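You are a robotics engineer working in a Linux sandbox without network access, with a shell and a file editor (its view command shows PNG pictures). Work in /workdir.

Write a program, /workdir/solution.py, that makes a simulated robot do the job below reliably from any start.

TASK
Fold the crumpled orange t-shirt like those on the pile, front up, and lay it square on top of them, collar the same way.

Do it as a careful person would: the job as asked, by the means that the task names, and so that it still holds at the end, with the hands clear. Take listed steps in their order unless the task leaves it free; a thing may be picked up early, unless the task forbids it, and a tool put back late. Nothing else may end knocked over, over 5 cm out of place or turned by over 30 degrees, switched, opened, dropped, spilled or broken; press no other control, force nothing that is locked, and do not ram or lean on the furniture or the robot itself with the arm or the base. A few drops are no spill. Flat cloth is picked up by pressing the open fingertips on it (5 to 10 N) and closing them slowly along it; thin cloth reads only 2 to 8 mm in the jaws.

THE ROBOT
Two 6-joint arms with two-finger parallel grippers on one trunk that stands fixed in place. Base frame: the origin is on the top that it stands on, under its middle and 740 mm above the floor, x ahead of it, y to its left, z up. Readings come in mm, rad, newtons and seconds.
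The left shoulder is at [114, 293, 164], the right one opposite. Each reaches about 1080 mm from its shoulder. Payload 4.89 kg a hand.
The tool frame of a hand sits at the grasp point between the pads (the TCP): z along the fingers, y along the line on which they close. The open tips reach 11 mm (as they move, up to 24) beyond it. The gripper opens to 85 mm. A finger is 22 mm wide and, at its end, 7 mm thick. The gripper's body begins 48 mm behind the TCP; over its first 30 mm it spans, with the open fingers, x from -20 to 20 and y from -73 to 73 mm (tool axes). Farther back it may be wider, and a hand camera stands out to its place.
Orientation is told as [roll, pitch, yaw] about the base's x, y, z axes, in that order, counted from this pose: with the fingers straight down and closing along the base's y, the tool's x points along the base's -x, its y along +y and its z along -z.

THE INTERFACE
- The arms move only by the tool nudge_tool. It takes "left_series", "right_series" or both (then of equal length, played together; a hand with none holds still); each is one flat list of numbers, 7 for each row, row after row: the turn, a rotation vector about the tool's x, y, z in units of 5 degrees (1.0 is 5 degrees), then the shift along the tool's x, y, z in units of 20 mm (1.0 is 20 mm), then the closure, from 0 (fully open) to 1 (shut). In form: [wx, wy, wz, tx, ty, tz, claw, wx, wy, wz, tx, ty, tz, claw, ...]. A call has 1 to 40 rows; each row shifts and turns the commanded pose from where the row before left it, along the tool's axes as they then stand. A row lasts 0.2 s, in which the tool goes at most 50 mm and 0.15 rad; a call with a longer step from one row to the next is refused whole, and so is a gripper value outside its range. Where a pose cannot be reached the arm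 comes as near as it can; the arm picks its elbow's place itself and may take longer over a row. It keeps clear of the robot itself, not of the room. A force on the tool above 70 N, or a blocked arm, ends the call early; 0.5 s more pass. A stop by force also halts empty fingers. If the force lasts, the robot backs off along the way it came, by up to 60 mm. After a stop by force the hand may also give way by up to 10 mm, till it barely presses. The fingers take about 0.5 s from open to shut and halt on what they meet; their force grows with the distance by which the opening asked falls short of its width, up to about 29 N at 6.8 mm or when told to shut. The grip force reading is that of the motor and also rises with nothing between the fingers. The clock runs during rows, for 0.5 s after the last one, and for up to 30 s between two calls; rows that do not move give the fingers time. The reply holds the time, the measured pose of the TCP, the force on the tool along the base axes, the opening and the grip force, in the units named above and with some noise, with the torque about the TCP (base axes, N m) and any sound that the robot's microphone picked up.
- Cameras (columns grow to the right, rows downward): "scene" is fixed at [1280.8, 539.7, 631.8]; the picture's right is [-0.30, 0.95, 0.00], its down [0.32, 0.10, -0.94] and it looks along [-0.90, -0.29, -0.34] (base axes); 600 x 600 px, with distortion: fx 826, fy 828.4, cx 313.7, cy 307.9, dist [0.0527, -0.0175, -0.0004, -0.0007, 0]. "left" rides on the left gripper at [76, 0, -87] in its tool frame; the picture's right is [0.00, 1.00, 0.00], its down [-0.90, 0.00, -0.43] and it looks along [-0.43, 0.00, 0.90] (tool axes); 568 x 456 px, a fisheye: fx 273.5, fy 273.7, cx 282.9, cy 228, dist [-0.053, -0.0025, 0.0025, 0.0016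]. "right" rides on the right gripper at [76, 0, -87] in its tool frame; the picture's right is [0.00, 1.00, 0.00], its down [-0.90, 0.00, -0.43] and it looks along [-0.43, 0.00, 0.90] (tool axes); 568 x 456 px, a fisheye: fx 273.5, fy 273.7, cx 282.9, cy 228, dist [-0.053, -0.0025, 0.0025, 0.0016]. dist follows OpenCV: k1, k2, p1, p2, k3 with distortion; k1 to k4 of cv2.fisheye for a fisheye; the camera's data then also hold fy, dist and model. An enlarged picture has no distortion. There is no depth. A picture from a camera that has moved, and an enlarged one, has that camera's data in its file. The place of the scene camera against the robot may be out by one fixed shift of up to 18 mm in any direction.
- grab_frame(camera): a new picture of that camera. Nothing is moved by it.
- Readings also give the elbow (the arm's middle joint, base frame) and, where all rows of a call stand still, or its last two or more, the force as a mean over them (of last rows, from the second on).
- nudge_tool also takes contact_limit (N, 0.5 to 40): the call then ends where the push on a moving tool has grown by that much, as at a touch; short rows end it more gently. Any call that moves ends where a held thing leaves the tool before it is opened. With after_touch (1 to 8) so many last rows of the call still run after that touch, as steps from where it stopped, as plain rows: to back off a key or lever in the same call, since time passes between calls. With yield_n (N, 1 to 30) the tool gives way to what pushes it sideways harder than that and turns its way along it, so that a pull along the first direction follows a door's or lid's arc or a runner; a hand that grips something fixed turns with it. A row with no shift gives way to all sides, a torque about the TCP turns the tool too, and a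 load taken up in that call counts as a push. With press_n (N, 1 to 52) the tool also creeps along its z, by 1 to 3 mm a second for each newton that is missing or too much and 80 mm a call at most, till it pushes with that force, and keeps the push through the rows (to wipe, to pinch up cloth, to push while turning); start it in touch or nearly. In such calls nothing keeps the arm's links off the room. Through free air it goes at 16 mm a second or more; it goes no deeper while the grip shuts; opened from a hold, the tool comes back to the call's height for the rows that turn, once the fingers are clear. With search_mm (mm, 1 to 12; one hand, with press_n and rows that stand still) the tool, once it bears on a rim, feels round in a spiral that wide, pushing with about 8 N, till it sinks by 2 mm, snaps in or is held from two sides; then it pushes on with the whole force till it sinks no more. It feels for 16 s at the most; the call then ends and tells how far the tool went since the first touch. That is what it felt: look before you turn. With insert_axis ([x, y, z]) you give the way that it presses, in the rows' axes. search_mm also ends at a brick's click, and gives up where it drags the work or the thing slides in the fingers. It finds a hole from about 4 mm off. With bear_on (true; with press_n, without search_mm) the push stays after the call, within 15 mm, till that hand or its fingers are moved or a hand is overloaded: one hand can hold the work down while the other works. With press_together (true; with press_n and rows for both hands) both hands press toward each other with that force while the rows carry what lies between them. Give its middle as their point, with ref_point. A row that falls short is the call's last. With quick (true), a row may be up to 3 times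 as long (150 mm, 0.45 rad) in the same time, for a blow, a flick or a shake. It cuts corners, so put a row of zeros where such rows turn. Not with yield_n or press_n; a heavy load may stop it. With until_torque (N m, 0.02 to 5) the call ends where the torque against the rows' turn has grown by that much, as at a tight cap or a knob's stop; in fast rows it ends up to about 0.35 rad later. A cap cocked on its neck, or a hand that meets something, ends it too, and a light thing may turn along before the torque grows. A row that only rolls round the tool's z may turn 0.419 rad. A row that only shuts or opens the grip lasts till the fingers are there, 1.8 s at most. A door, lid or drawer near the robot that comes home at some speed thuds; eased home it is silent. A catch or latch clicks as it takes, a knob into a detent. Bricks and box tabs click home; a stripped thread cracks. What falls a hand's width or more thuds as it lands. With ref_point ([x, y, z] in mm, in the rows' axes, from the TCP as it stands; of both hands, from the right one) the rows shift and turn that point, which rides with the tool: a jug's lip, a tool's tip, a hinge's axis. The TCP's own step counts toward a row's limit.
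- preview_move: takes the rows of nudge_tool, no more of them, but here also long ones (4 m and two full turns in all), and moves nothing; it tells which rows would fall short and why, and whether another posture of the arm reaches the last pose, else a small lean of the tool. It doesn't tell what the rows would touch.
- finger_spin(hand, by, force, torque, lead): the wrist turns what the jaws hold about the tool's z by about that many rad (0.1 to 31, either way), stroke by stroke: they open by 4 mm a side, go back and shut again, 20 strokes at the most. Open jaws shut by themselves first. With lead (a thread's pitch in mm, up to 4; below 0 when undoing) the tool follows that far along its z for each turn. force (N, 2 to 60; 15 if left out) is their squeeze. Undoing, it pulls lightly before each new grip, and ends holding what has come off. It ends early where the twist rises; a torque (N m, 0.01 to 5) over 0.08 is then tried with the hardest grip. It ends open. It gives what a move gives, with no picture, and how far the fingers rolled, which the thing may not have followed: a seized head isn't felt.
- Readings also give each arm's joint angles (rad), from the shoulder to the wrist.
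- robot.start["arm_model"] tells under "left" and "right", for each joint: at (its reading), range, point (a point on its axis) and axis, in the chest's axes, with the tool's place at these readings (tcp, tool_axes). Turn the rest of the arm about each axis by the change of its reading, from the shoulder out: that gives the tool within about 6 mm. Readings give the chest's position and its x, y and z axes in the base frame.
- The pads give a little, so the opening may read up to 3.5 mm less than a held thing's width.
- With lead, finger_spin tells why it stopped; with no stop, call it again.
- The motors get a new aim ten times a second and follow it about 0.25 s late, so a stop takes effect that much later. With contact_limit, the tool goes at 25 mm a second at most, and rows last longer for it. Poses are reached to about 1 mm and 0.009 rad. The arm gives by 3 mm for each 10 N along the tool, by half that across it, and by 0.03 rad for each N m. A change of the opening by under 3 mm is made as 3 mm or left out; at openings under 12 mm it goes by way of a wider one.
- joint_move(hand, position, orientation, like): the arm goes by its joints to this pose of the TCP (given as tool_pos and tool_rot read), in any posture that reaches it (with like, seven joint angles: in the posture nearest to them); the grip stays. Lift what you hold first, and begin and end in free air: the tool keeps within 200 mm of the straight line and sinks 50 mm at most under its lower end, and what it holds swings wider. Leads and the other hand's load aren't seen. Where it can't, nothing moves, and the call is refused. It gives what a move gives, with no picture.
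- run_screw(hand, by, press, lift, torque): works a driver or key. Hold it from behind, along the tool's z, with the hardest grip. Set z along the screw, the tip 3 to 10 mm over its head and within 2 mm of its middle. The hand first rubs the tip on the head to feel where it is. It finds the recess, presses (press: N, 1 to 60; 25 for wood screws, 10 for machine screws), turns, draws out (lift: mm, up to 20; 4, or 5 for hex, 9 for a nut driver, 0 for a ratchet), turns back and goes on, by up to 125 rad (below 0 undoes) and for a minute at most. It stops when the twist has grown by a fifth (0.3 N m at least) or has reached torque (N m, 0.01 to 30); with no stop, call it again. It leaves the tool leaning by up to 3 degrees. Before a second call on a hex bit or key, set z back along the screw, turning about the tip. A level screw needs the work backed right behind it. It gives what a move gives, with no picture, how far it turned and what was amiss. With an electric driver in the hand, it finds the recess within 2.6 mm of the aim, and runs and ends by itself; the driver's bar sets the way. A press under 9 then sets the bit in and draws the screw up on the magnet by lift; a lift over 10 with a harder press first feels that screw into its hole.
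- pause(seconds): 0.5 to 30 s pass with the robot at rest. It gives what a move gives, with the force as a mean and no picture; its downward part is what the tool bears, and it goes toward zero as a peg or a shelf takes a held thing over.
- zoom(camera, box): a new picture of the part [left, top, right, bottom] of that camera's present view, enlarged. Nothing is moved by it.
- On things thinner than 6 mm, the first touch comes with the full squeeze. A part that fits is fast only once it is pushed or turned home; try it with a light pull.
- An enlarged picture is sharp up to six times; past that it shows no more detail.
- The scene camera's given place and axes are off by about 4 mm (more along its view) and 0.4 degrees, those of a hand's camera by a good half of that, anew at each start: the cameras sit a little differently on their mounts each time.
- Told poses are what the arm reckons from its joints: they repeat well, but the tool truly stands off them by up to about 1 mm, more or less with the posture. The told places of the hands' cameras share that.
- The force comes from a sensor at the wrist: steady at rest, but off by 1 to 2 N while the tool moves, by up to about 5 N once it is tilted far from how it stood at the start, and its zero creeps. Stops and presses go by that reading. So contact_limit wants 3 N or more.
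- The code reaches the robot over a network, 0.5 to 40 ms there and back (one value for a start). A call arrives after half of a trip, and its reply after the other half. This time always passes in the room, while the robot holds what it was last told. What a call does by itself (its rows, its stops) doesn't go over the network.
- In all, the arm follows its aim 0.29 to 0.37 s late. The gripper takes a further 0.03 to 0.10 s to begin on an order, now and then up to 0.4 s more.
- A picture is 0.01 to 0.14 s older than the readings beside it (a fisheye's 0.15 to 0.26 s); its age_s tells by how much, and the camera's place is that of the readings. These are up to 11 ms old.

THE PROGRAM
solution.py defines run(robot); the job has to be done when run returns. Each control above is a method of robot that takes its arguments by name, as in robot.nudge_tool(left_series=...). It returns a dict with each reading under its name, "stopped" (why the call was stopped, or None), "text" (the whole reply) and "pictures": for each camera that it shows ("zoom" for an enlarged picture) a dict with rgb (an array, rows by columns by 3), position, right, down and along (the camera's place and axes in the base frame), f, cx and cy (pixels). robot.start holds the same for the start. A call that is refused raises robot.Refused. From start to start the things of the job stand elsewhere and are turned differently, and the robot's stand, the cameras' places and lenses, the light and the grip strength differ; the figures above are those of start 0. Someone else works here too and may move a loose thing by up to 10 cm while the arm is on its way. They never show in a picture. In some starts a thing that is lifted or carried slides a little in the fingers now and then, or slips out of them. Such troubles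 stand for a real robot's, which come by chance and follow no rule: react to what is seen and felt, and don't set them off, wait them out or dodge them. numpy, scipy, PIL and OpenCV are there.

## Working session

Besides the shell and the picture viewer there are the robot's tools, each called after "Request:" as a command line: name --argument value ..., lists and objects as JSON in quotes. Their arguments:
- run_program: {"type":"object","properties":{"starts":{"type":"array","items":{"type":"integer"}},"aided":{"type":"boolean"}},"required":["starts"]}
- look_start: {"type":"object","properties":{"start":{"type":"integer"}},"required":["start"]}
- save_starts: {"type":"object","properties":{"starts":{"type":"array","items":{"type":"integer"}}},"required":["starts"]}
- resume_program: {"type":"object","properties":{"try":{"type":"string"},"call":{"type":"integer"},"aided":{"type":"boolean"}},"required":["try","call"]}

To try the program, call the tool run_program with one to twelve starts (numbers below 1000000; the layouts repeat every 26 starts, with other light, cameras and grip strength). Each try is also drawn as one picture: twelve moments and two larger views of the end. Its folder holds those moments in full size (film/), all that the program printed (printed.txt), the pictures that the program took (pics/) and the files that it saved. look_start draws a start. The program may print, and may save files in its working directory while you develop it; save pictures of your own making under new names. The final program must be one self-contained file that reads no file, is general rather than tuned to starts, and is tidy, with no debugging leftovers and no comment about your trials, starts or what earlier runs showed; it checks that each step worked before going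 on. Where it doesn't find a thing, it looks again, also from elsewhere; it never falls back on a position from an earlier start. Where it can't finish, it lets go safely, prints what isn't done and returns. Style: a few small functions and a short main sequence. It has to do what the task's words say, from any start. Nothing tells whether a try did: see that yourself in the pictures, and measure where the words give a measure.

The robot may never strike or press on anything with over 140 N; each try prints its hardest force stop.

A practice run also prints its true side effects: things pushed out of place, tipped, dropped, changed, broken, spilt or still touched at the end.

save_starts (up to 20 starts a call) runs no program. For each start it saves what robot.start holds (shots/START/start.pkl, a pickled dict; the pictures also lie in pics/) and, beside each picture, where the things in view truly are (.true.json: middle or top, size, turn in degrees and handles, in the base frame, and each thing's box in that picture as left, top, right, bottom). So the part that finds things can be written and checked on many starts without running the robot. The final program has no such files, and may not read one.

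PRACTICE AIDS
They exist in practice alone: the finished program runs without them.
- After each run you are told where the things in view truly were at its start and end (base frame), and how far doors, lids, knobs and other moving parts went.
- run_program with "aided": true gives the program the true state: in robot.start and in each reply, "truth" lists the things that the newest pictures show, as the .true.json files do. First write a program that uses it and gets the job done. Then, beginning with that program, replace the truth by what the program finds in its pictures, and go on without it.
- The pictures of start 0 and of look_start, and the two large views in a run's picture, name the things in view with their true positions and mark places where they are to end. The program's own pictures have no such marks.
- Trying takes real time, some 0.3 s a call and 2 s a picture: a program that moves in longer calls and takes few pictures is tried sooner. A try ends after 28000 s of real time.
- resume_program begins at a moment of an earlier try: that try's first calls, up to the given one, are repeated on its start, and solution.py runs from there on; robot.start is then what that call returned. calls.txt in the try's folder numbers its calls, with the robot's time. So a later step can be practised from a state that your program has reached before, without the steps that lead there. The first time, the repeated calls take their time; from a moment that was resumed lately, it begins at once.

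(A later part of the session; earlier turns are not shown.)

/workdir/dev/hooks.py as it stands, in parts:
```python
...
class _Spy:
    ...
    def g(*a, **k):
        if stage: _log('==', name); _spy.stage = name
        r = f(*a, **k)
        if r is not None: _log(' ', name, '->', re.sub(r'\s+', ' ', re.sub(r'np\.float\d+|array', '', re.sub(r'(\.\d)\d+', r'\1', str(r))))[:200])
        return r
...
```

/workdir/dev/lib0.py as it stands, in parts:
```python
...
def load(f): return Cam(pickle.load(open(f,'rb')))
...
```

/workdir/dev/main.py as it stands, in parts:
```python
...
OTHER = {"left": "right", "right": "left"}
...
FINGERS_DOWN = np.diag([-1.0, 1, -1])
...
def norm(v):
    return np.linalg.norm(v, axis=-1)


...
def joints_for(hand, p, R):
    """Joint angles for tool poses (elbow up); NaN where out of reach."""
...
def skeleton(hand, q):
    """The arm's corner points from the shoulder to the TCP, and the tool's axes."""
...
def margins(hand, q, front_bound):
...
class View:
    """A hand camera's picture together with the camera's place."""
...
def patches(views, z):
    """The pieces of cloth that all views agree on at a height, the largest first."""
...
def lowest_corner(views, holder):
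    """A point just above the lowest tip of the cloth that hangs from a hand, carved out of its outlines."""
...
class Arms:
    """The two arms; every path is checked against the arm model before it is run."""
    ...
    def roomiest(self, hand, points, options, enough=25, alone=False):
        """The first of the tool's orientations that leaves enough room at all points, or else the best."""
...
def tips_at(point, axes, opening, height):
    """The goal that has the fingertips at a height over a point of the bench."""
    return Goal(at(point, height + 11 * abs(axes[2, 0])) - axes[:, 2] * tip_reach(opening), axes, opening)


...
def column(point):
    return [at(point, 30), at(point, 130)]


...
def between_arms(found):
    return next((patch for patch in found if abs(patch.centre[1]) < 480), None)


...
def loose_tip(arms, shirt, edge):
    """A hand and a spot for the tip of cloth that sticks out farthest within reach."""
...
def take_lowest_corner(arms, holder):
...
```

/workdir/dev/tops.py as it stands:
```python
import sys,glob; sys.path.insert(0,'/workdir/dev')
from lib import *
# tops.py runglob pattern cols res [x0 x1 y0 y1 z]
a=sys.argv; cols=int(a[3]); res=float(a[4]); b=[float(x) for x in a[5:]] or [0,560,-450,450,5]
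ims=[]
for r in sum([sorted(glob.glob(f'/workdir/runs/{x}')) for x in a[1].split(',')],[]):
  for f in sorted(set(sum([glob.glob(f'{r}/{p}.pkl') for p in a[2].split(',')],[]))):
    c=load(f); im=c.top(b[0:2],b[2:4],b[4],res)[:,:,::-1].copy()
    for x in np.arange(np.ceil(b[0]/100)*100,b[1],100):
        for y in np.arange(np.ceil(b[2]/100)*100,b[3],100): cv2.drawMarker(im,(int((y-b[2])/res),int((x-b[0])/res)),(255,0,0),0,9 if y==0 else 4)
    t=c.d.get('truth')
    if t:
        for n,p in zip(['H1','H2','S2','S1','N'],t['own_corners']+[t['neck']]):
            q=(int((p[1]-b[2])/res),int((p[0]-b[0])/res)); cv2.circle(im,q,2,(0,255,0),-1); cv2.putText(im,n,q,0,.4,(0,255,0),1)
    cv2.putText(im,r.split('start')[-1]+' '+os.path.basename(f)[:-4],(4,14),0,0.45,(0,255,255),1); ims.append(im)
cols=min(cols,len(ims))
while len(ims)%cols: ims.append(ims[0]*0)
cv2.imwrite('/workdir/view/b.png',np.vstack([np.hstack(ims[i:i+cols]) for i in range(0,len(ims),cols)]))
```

View /workdir/view/a.png

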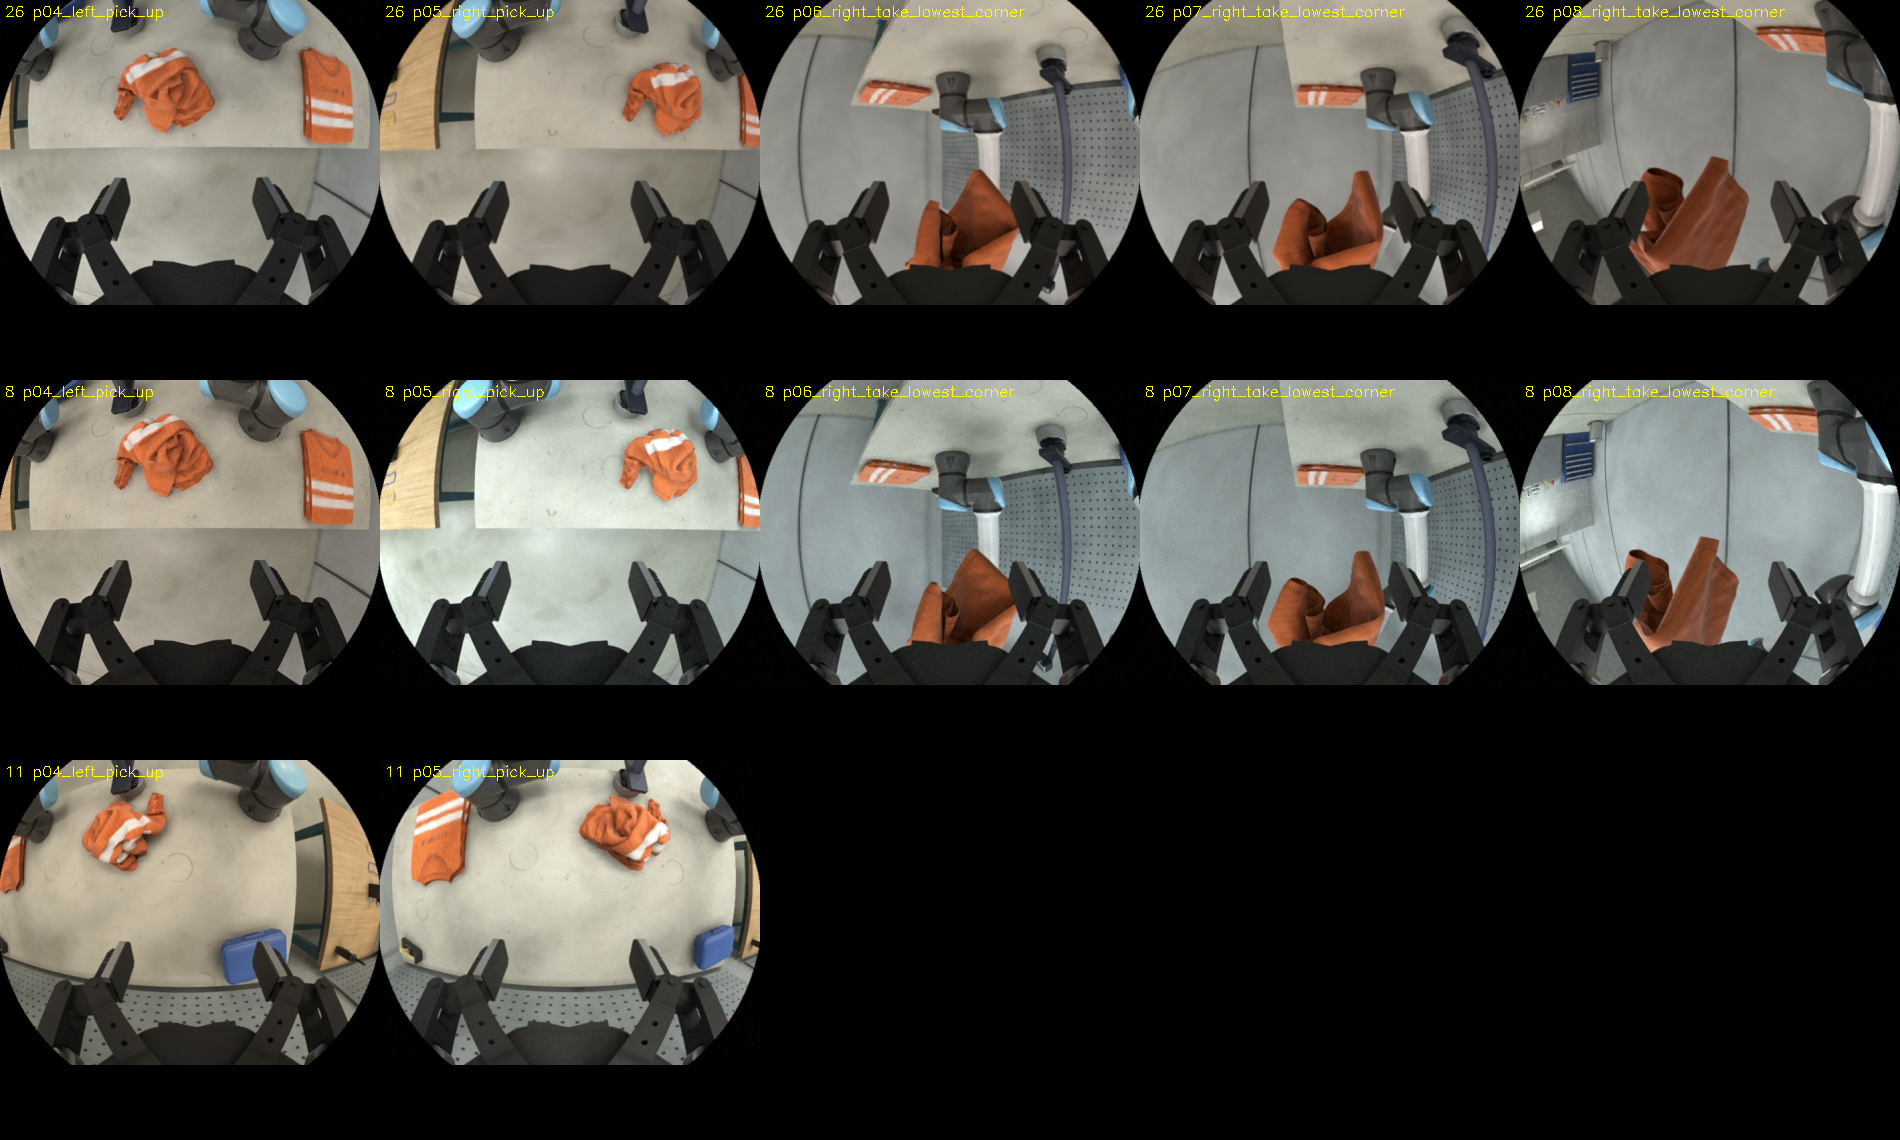

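```bash
cd /workdir && cat > /tmp/t1.py <<'P'
import sys,glob,pickle,time; sys.path.insert(0,'/workdir/dev')
from main import *
np.set_printoptions(suppress=True,precision=0,linewidth=200)
for r in sorted(glob.glob('/workdir/runs/01[01]*')):
    fs=sorted(glob.glob(r+'/p*take_lowest_corner.pkl')); fs=[f for f in fs if 'scene' not in f]
    for i in range(0,len(fs)-2,3):
        D=[pickle.load(open(f,'rb')) for f in fs[i:i+3]]; V=[View(d) for d in D]
        hand='left' if 'left' in fs[i] else 'right'; top=D[0]['tcp'][OTHER[hand]][0]
        T=[min(d['truth']['own_corners'],key=lambda p:p[2]) if d['truth'] else [0,0,0] for d in D]; T=np.array(T)
        out=[]
        for vs in (V[:2],V[1:],V):
            try: out.append(lowest_corner(vs,top)-T[2])
            except Setback: out.append(None)
        print(r[14:],hand[0],T[2],'drift',T[0]-T[2],T[1]-T[2],'err',*out)
P
python /tmp/t1.py
```

```text
010_start1 l [ 218. -154.  276.] drift [-35.  31.   6.] [ -3. -16.   2.] err [45. 81. 36.] [10. -6. 28.] [ 64. 100.  44.]
010_start10 l [ 236. -183.  271.] drift [-54.  21.   7.] [ -4. -12.   1.] err [37. 91. 37.] [12. -4. 25.] [19. 67. 41.]
010_start1005 l [ 226. -103.  281.] drift [-6. 27.  3.] [ -8. -24.   0.] err [20. 40. 27.] [ 3. -2. 23.] [ 8. 23. 27.]
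010_start1006 l [ 221. -100.  276.] drift [ 3. 26.  2.] [ -8. -30.   0.] err [13. 21. 24.] [ 7.  2. 24.] [10. 16. 24.]
010_start1008 l [230. -99. 277.] drift [-26.  18.   4.] [-14. -21.   1.] err [16. 46. 31.] [-4.  3. 23.] [ 8. 35. 31.]
010_start1013 l [ 268. -182.  256.] drift [-56.  -3.   6.] [ -8. -10.   2.] err [14. 65. 39.] [ 8.  3. 27.] [ 7. 58. 39.]
010_start17 l [ 239. -142.  275.] drift [-39.   7.   4.] [-16. -21.   2.] err [12. 48. 29.] [-0. 10. 25.] [ 6. 39. 29.]
010_start18 l [223. -72. 285.] drift [-4. 13.  2.] [-18. -33.   0.] err [ 6. 11. 23.] [ 2.  0. 23.] [ 1.  5. 23.]
010_start20 l [ 213. -113.  277.] drift [-28.  18.   5.] [-12. -22.   2.] err [24. 37. 31.] [ 8.  2. 27.] [14. 19. 35.]
010_start26 l [ 235. -121.  274.] drift [-32.  19.   5.] [ -6. -23.   2.] err [26. 60. 30.] [ 6. -0. 26.] [30. 67. 30.]
010_start27 l [232. -87. 283.] drift [-26.  11.   6.] [-30. -36.   2.] err [-3. 19. 29.] [-10.   3.  25.] [-4. 17. 29.]
010_start8 l [ 225. -100.  278.] drift [-11.  24.   3.] [ -8. -40.   1.] err [26. 44. 30.] [ 7. -5. 26.] [30. 56. 30.]
011_start1 r [226. 153. 277.] drift [15. -8. -3.] [-3. -7.  0.] err [-20.  56.  19.] [ 5. -8. 23.] [ 6. -4. 23.]
011_start10 r [203. 124. 284.] drift [13.  8. -2.] [ 2. -9.  0.] err [-27.  70.  13.] [ 6.  8. 17.] [11. 15. 21.]
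011_start1006 r [217. 132. 306.] drift [ 3. 16.  0.] [  0. -11.   0.] err [-12.  46.  22.] [10. -7. 22.] [12.  2. 26.]
011_start1008 r [267. 164. 277.] drift [10. -2.  0.] [ 4. -1.  0.] err [-6.  4. 19.] [-4. -1. 19.] [-4.  0. 19.]
011_start1015 r [230. 186. 288.] drift [1. 4. 1.] [0. 1. 1.] err [-4. 21. 20.] [ 5. -7. 20.] [ 6. -3. 20.]
011_start14 r [242.  78. 346.] drift [5. 2. 0.] [1. 5. 0.] err [ 7. -6. 18.] [ 18. -53.  14.] [ 7. -6. 18.]
011_start17 r [253.  96. 327.] drift [9. 0. 1.] [ 3. -3.  0.] err [-4.  2. 22.] [-2. -4. 18.] [-2. -2. 22.]
011_start18 r [245. 184. 308.] drift [ 9. -3.  0.] [ 4. -2.  0.] err [ 2.  3. 24.] [ 4. -8. 24.] [ 5. -3. 24.]
011_start26 r [243.  94. 342.] drift [5. 0. 0.] [3. 4. 0.] err [ 5. -7. 22.] [ 24. -68.  14.] [ 1. -2. 22.]
011_start27 r [242. 178. 286.] drift [10.  0. -1.] [-4. -3.  0.] err [-14.  33.  21.] [ 0. -9. 21.] [ 4. -2. 25.]
011_start8 r [240.  98. 342.] drift [8. 3. 0.] [ 0. -5. -1.] err [-1.  2. 22.] [ 22. -74.  10.] [ 2. -2. 22.]
```

```bash
cd /workdir && cat > /tmp/t2.py <<'P'
import sys,glob,pickle,time; sys.path.insert(0,'/workdir/dev')
from main import *
np.set_printoptions(suppress=True,precision=2,linewidth=200)
class R: start=pickle.load(open('/workdir/shots/11/start.pkl','rb'))
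a=Arms(R); a.state=dict(a.state,right_tool_pos=[450,-400,400],right_tool_rot=[0,0,0])
V=[View(pickle.load(open(f,'rb'))) for f in sorted(glob.glob('/workdir/runs/011_start11/p0[45]*'))]
h,p,o=loose_tip(a,between_arms(patches(V,8)),420); ax=a.roomiest(h,column(p),o); g=tips_at(p,ax,70,5); q=joints_for(h,g.position,ax)
print(g,q,margins(h,q,660)); print(skeleton(h,q)[0].round())
# least margins on poses really reached
best={}
for f in glob.glob('/workdir/runs/0[01]*/p*.pkl'):
    d=pickle.load(open(f,'rb'))
    for h,(p,r) in d.get('tcp',{}).items():
        q=joints_for(h,p,Rot.from_euler('xyz',r).as_matrix()@FINGERS_DOWN)
        for k,v in margins(h,q,900).items(): best.setdefault(k,[]).append((round(float(np.nan_to_num(v[0],nan=999))),f[14:],h))
for k,v in best.items(): print(k,sorted(v)[:4])
P
python /tmp/t2.py; ls runs/003* runs/005*; ls /workdir /workdir/view
```

```text
Goal(position=array([70.94, 94.86, 23.92]), axes=array([[-0.74,  0.53,  0.43],
       [ 0.46,  0.85, -0.26],
       [-0.5 , -0.  , -0.87]]), opening=70) [[1.4  0.17 2.77 3.31 1.96 0.78]] {'joint': array([25.96]), 'back': array([112.9]), 'front': array([528.7]), 'table': array([39.85]), 'mast': array([13.11]), 'foot': array([33.17]), 'upper': array([39.01]), 'fore': array([70.54])}
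[[[ 60. 420. 164.]
  [-76. 397. 164.]
  [-64. 324. 583.]
  [ 65. 346. 583.]
  [ 78. 272. 198.]
  [-47. 251. 198.]
  [-32. 159. 233.]
  [ 71.  95.  24.]]]
joint [(23, '006_start1008/p01_scene_lift.pkl', 'right'), (25, '016_start1015/p06_scene_.pkl', 'left'), (25, '016_start1015/p07_right_.pkl', 'left'), (26, '016_start1015/p08_right_.pkl', 'left')]
back [(-53, '009_start1008/p04_scene_two.pkl', 'right'), (-38, '009_start26/p04_scene_two.pkl', 'right'), (-37, '009_start27/p04_scene_two.pkl', 'right'), (-35, '009_start1003/p04_scene_two.pkl', 'right')]
front [(46, '008_start26/p02_scene_laid2.pkl', 'right'), (46, '008_start26/p03_left_laid2.pkl', 'right'), (97, '008_start1008/p02_scene_laid2.pkl', 'right'), (97, '008_start1008/p03_left_laid2.pkl', 'right')]
table [(18, '010_start10/p21_scene_fold_sides.pkl', 'left'), (18, '010_start10/p21_scene_fold_sides.pkl', 'right'), (24, '011_start1006/p26_scene_fold_sides.pkl', 'right'), (24, '011_start1015/p26_scene_fold_sides.pkl', 'right')]
mast [(25, '011_start10/p08_right_take_lowest_corner.pkl', 'right'), (36, '011_start1/p08_right_take_lowest_corner.pkl', 'right'), (38, '011_start1015/p29_scene_fold_half.pkl', 'right'), (38, '011_start17/p29_scene_fold_half.pkl', 'right')]
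foot [(32, '016_start1015/p07_right_.pkl', 'left'), (33, '016_start1015/p06_scene_.pkl', 'left'), (33, '016_start1015/p08_right_.pkl', 'left'), (34, '010_start1/p08_left_take_lowest_corner.pkl', 'left')]
upper [(-2, '008_start10/p02_scene_laid2.pkl', 'right'), (-2, '008_start10/p03_left_laid2.pkl', 'right'), (1, '008_start22/p02_scene_laid2.pkl', 'right'), (1, '008_start22/p03_left_laid2.pkl', 'right')]
fore [(5, '009_start18/p04_scene_two.pkl', 'left'), (6, '009_start1015/p04_scene_two.pkl', 'left'), (6, '009_start14/p04_scene_two.pkl', 'left'), (7, '009_start17/p04_scene_two.pkl', 'left')]
runs/003_start11:
pics

runs/005_start0:
calls.txt
film
film.png
pics
printed.txt
solution.py
survey.pkl
/workdir:
dev
pics
runs
shots
solution.py
src
start0
view

/workdir/view:
a.png
b.png
c.png
m_left0.png
m_left1.png
m_right0.png
m_right1.png
m_scene0.png
m_scene1.png
```

```bash
cd /workdir && python dev/tops.py '011_start1015,011_start14,011_start17,011_start1,011_start1008,011_start27' 'p*left_lay_open*' 4 2 40 540 -480 480 5; grep -A16 "== lay_open" runs/011_start1015/log.txt | cut -c1-170 | grep -v scene
```

```text
== lay_open
  #39 mv26 t=75.2 r=853 L[185 317  65] F[-1.9  3.6 -4.8] w3.1 R[ 185 -315   65] F[-0.3  1.7  0.3] w3.1 
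  #41 mv7 t=77.4 r=880 L[232 302 138] F[-1.6  4.7 -5.5] w40.2 R[ 232 -300  138] F[-0.2  0.4  0.1] w39.9 
  #42 mv8 t=79.7 r=889 L[381 190 430] F[-0.4  1.1 -1.6] w85.0 R[ 380 -190  430] F[ 0.  -0.2 -0.8] w85.0 
  #43 p15 left [[469, -281, 12], [169, -309, 2], [176, 182, 1], [503, 238, -104], [217, 363, 2]] 46.0
  #44 p16 right
  side_line -> {'left': ([449.4, 294. ]), 'right': ([ 436.2, -258. ])}
  #45 mv9 t=82.7 r=899 L[451 294  26] F[-0.8 -0.7 -0.3] w45.1 R[ 436 -260   26] F[-0.5  0.1  0. ] w45.1 
  #47 mv6 t=85.7 r=942 L[450 294  26] F[-1.  -0.1  3.7] w2.8 R[ 437 -258   27] F[-0.9 -0.2  2.4] w3.1 
  #48 mv11 t=88.7 r=987 L[330 282 608] F[-0.1 -1.7 -1.2] w2.4 R[ 330 -285  609] F[-0.3  0.1 -1.3] w3.1 
  #50 mv19 t=91.1 r=1011 L[330 308 609] F[-0.1 -4.  -1.2] w2.4 R[ 329 -312  608] F[-0.4  3.2 -1.1] w3.1 stopped in row 9 (left hand): the force on the tool changed by as 
  stretch -> 620.3
== lay_open
  #52 mv26 t=97.1 r=1077 L[184 304  66] F[-1.1  0.9 -5. ] w2.4 R[ 184 -303   66] F[-0.2  3.7  0.9] w3.1 
  #54 mv7 t=99.2 r=1106 L[232 289 139] F[-1.3  4.6 -5.2] w40.2 R[ 232 -288  139] F[-0.1  0.1  0.8] w39.9 
  #55 mv8 t=101.6 r=1110 L[381 190 430] F[-0.5  0.8 -1.1] w84.7 R[ 380 -189  430] F[ 0.2 -0.4 -0.2] w85.0 
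  #56 p21 left [[195, -326, 8], [477, -323, -20], [480, 189, -135], [186, 231, 5], [257, 340, 2]] 43.0
  #57 p22 right
  side_line -> {'left': ([384.5, 300. ]), 'right': ([ 375.4, -292. ])}
  #58 mv9 t=104.7 r=1125 L[383 299  26] F[-0.2  0.1  0.4] w44.8 R[ 376 -292   26] F[-0.2  0.1 -0.1] w45.1 
  #60 mv6 t=107.6 r=1161 L[385 300  26] F[-0.8 -1.3  5.4] w3.1 R[ 376 -292   26] F[-1.  -0.7  5.9] w3.1 
== fold_sides
  #61 mv11 t=110.5 r=1198 L[332 304 608] F[ 0.1 -1.3 -0.8] w3.1 R[ 328 -302  608] F[-0.4 -0.2 -1.7] w3.1 
  #63 mv19 t=112.5 r=1215 L[334 321 608] F[ 0.  -3.4 -1. ] w3.1 R[ 328 -320  608] F[-0.3  2.7 -0.9] w3.1 stopped in row 7 (right hand): the force on the tool changed by a
  stretch -> 641.0
```

View /workdir/view/b.png

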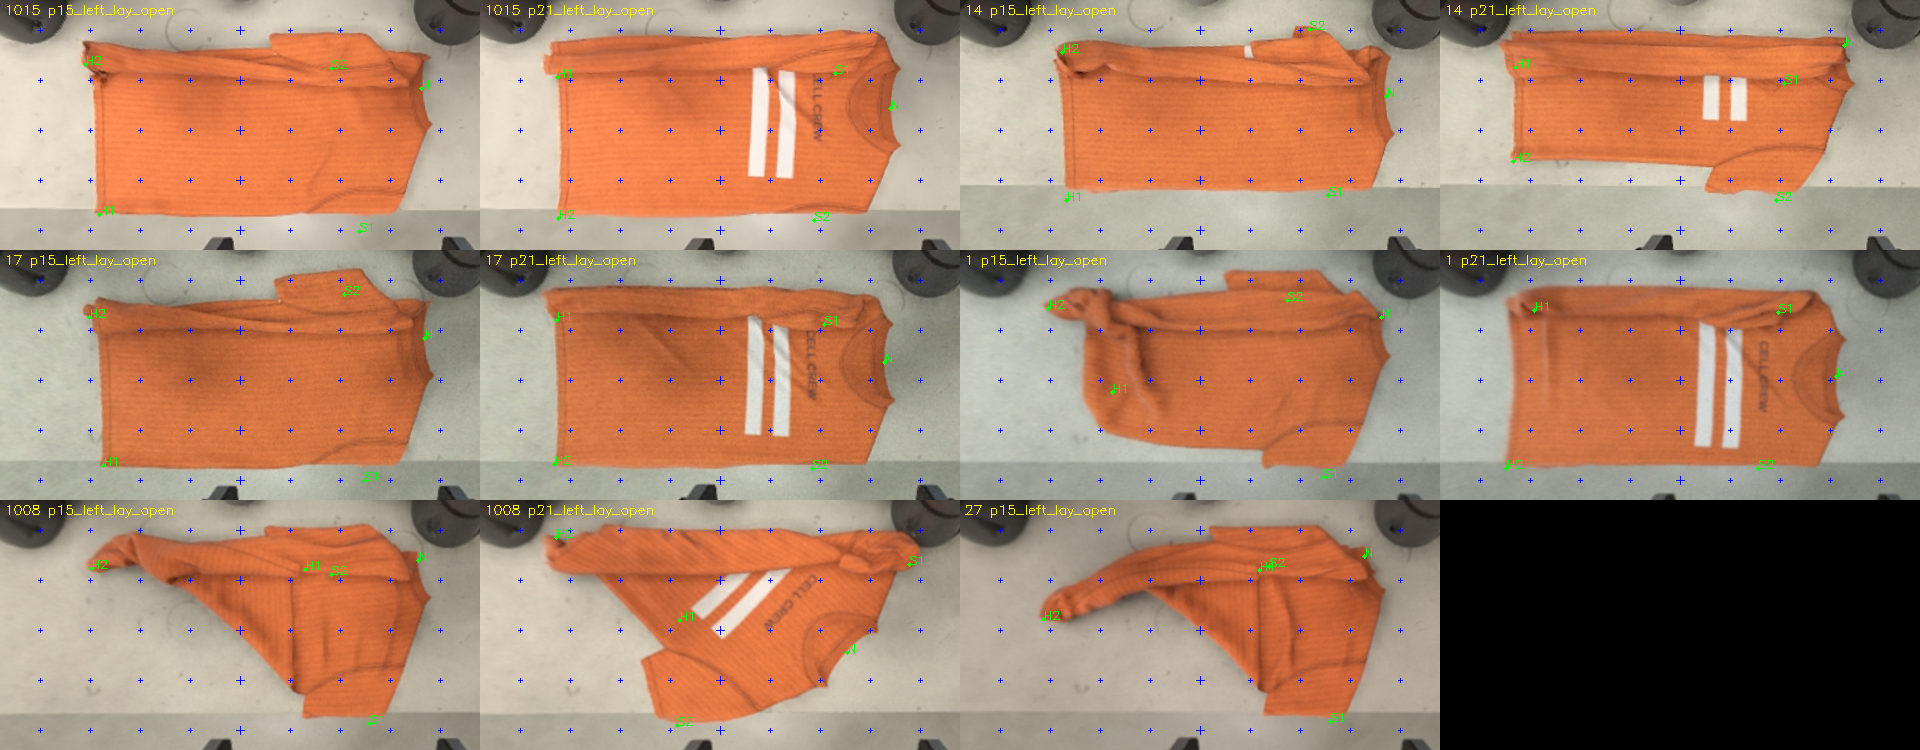

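```bash
cd /workdir && cat > /tmp/t3.py <<'P'
import json,glob,numpy as np
for k in list(range(28))+[37,49,63,75]+list(range(1000,1016)):
    for f in glob.glob(f'/workdir/shots/{k}/pics/*.true.json'):
        t=[x for x in json.load(open(f))['things'] if x['name']=='orange t-shirt']
        if t:
            t=t[0]; P=np.array(t['own_corners']+[t['neck']]); print(k,k%26,[int(np.linalg.norm(P[i]-P[4])) for i in range(4)],t['top_z'],'S1',P[3,:2],'c',np.mean(t['corners'],0)[:2].round()); break
P
python /tmp/t3.py; python dev/tops.py '011_start17,011_start14' 'p21*' 2 0.7 120 480 -10 400 3
```

```text
0 0 [47, 126, 52, 159] 125.0 S1 [313.  -5.] c [272. 119.]
1 1 [47, 126, 51, 160] 125.0 S1 [342. -94.] c [283.  22.]
2 2 [47, 126, 52, 159] 125.0 S1 [290. -47.] c [276.  82.]
3 3 [48, 126, 52, 159] 125.0 S1 [264. -48.] c [237.  79.]
4 4 [47, 126, 52, 159] 125.0 S1 [227. -79.] c [193.  46.]
5 5 [47, 125, 52, 159] 126.0 S1 [279. -10.] c [293. 120.]
6 6 [47, 125, 52, 158] 125.0 S1 [301. -32.] c [220.  69.]
7 7 [48, 127, 51, 159] 126.0 S1 [260. -51.] c [254.  79.]
8 8 [46, 125, 52, 159] 126.0 S1 [274.  -7.] c [206. 120.]
9 9 [47, 126, 52, 159] 125.0 S1 [326. -44.] c [306.  88.]
10 10 [47, 127, 52, 159] 125.0 S1 [ 289. -124.] c [235.  -2.]
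11 11 [48, 126, 52, 159] 126.0 S1 [65. 78.] c [170. -22.]
12 12 [46, 126, 52, 159] 126.0 S1 [298.  13.] c [246. 132.]
13 13 [46, 125, 52, 159] 125.0 S1 [288. -46.] c [218.  82.]
14 14 [47, 126, 52, 159] 125.0 S1 [256.   8.] c [216. 132.]
15 15 [47, 126, 52, 159] 126.0 S1 [280.  30.] c [225. 152.]
16 16 [46, 126, 52, 158] 125.0 S1 [285. -70.] c [270.  63.]
17 17 [47, 126, 52, 159] 126.0 S1 [296. -36.] c [263.  89.]
18 18 [47, 126, 52, 159] 125.0 S1 [258.  -7.] c [232. 135.]
19 19 [48, 126, 51, 159] 125.0 S1 [ 181. -149.] c [194. -16.]
20 20 [47, 126, 52, 158] 125.0 S1 [380.  -7.] c [306. 104.]
21 21 [48, 126, 52, 159] 126.0 S1 [325. -19.] c [220.  81.]
22 22 [47, 127, 52, 159] 125.0 S1 [283.   8.] c [270. 137.]
23 23 [47, 126, 52, 158] 125.0 S1 [107. 142.] c [150.  15.]
24 24 [47, 127, 52, 159] 126.0 S1 [356. -54.] c [323.  72.]
25 25 [47, 126, 51, 159] 125.0 S1 [294. -53.] c [280.  80.]
26 0 [47, 126, 52, 159] 125.0 S1 [313.  -5.] c [272. 119.]
27 1 [47, 126, 51, 160] 125.0 S1 [342. -94.] c [283.  23.]
37 11 [48, 126, 52, 159] 126.0 S1 [65. 78.] c [170. -22.]
49 23 [47, 126, 52, 158] 125.0 S1 [107. 142.] c [150.  15.]
63 11 [48, 126, 52, 159] 126.0 S1 [65. 78.] c [170. -22.]
75 23 [47, 126, 52, 158] 125.0 S1 [107. 142.] c [150.  15.]
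1000 12 [46, 126, 52, 159] 126.0 S1 [298.  13.] c [246. 132.]
1001 13 [46, 125, 52, 159] 125.0 S1 [288. -46.] c [218.  82.]
1002 14 [47, 126, 52, 159] 125.0 S1 [256.   8.] c [216. 132.]
1003 15 [47, 126, 52, 159] 126.0 S1 [280.  30.] c [225. 152.]
1004 16 [46, 126, 52, 158] 125.0 S1 [285. -70.] c [270.  63.]
1005 17 [47, 126, 52, 159] 126.0 S1 [296. -36.] c [263.  89.]
1006 18 [47, 126, 52, 159] 125.0 S1 [258.  -7.] c [232. 136.]
1007 19 [48, 126, 51, 159] 125.0 S1 [ 181. -149.] c [194. -16.]
1008 20 [47, 126, 52, 158] 125.0 S1 [380.  -7.] c [306. 104.]
1009 21 [48, 126, 52, 159] 126.0 S1 [325. -19.] c [220.  81.]
1010 22 [47, 127, 52, 159] 125.0 S1 [283.   8.] c [270. 137.]
1011 23 [47, 126, 52, 158] 125.0 S1 [107. 142.] c [150.  15.]
1012 24 [47, 127, 52, 159] 126.0 S1 [356. -54.] c [323.  72.]
1013 25 [47, 126, 51, 159] 125.0 S1 [294. -53.] c [280.  80.]
1014 0 [47, 126, 52, 159] 125.0 S1 [313.  -5.] c [272. 119.]
1015 1 [47, 126, 51, 160] 125.0 S1 [342. -94.] c [283.  23.]
```

View /workdir/view/b.png

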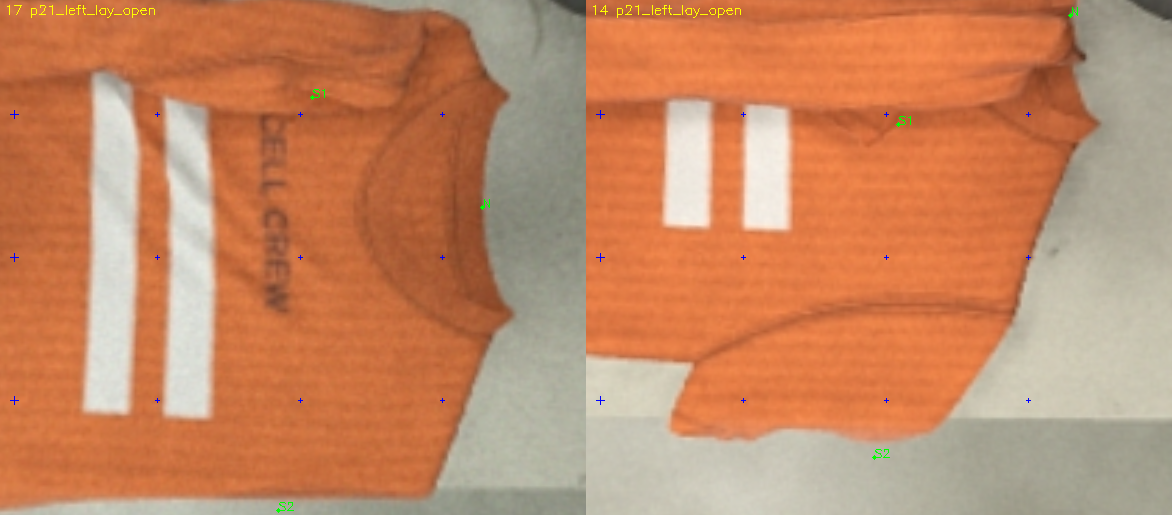

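```bash
cd /workdir && python - <<'P'
import json,glob,pickle
for k in (11,23,37,49,4,19):
    seen={}
    for f in glob.glob(f'/workdir/shots/{k}/pics/*.true.json'):
        for t in json.load(open(f))['things']: seen[t['name']]={a:b for a,b in t.items() if a in('middle','top','size','turn','turn_deg','position')}
    print(k,seen)
P
python dev/tops.py '011_start11' 'p0[0-3]*' 1 3 -200 760 -1100 1100 0; python - <<'P'
import cv2,numpy as np
ims=[cv2.resize(cv2.imread(f'/workdir/shots/{k}/pics/000_{c}.png'),(400,320)) for k in (11,23,37,49) for c in ('left','right')]
a=np.vstack([np.hstack(ims[i:i+2]) for i in range(0,8,2)]); b=cv2.imread('/workdir/view/b.png'); cv2.imwrite('/workdir/view/c.png',np.hstack([a,b[:1280]]))
P
```

```text
11 {'orange t-shirt': {}, 'lunch box lid': {}, 'lunch box': {'size': [210.0, 138.0, 43.0]}}
23 {'orange t-shirt': {}, 'lunch box lid': {}}
37 {'orange t-shirt': {}, 'lunch box lid': {}, 'lunch box': {'size': [210.0, 138.0, 43.0]}}
49 {'orange t-shirt': {}, 'lunch box lid': {}, 'lunch box': {'size': [210.0, 138.0, 43.0]}}
4 {'orange t-shirt': {}}
19 {'orange t-shirt': {}}
```

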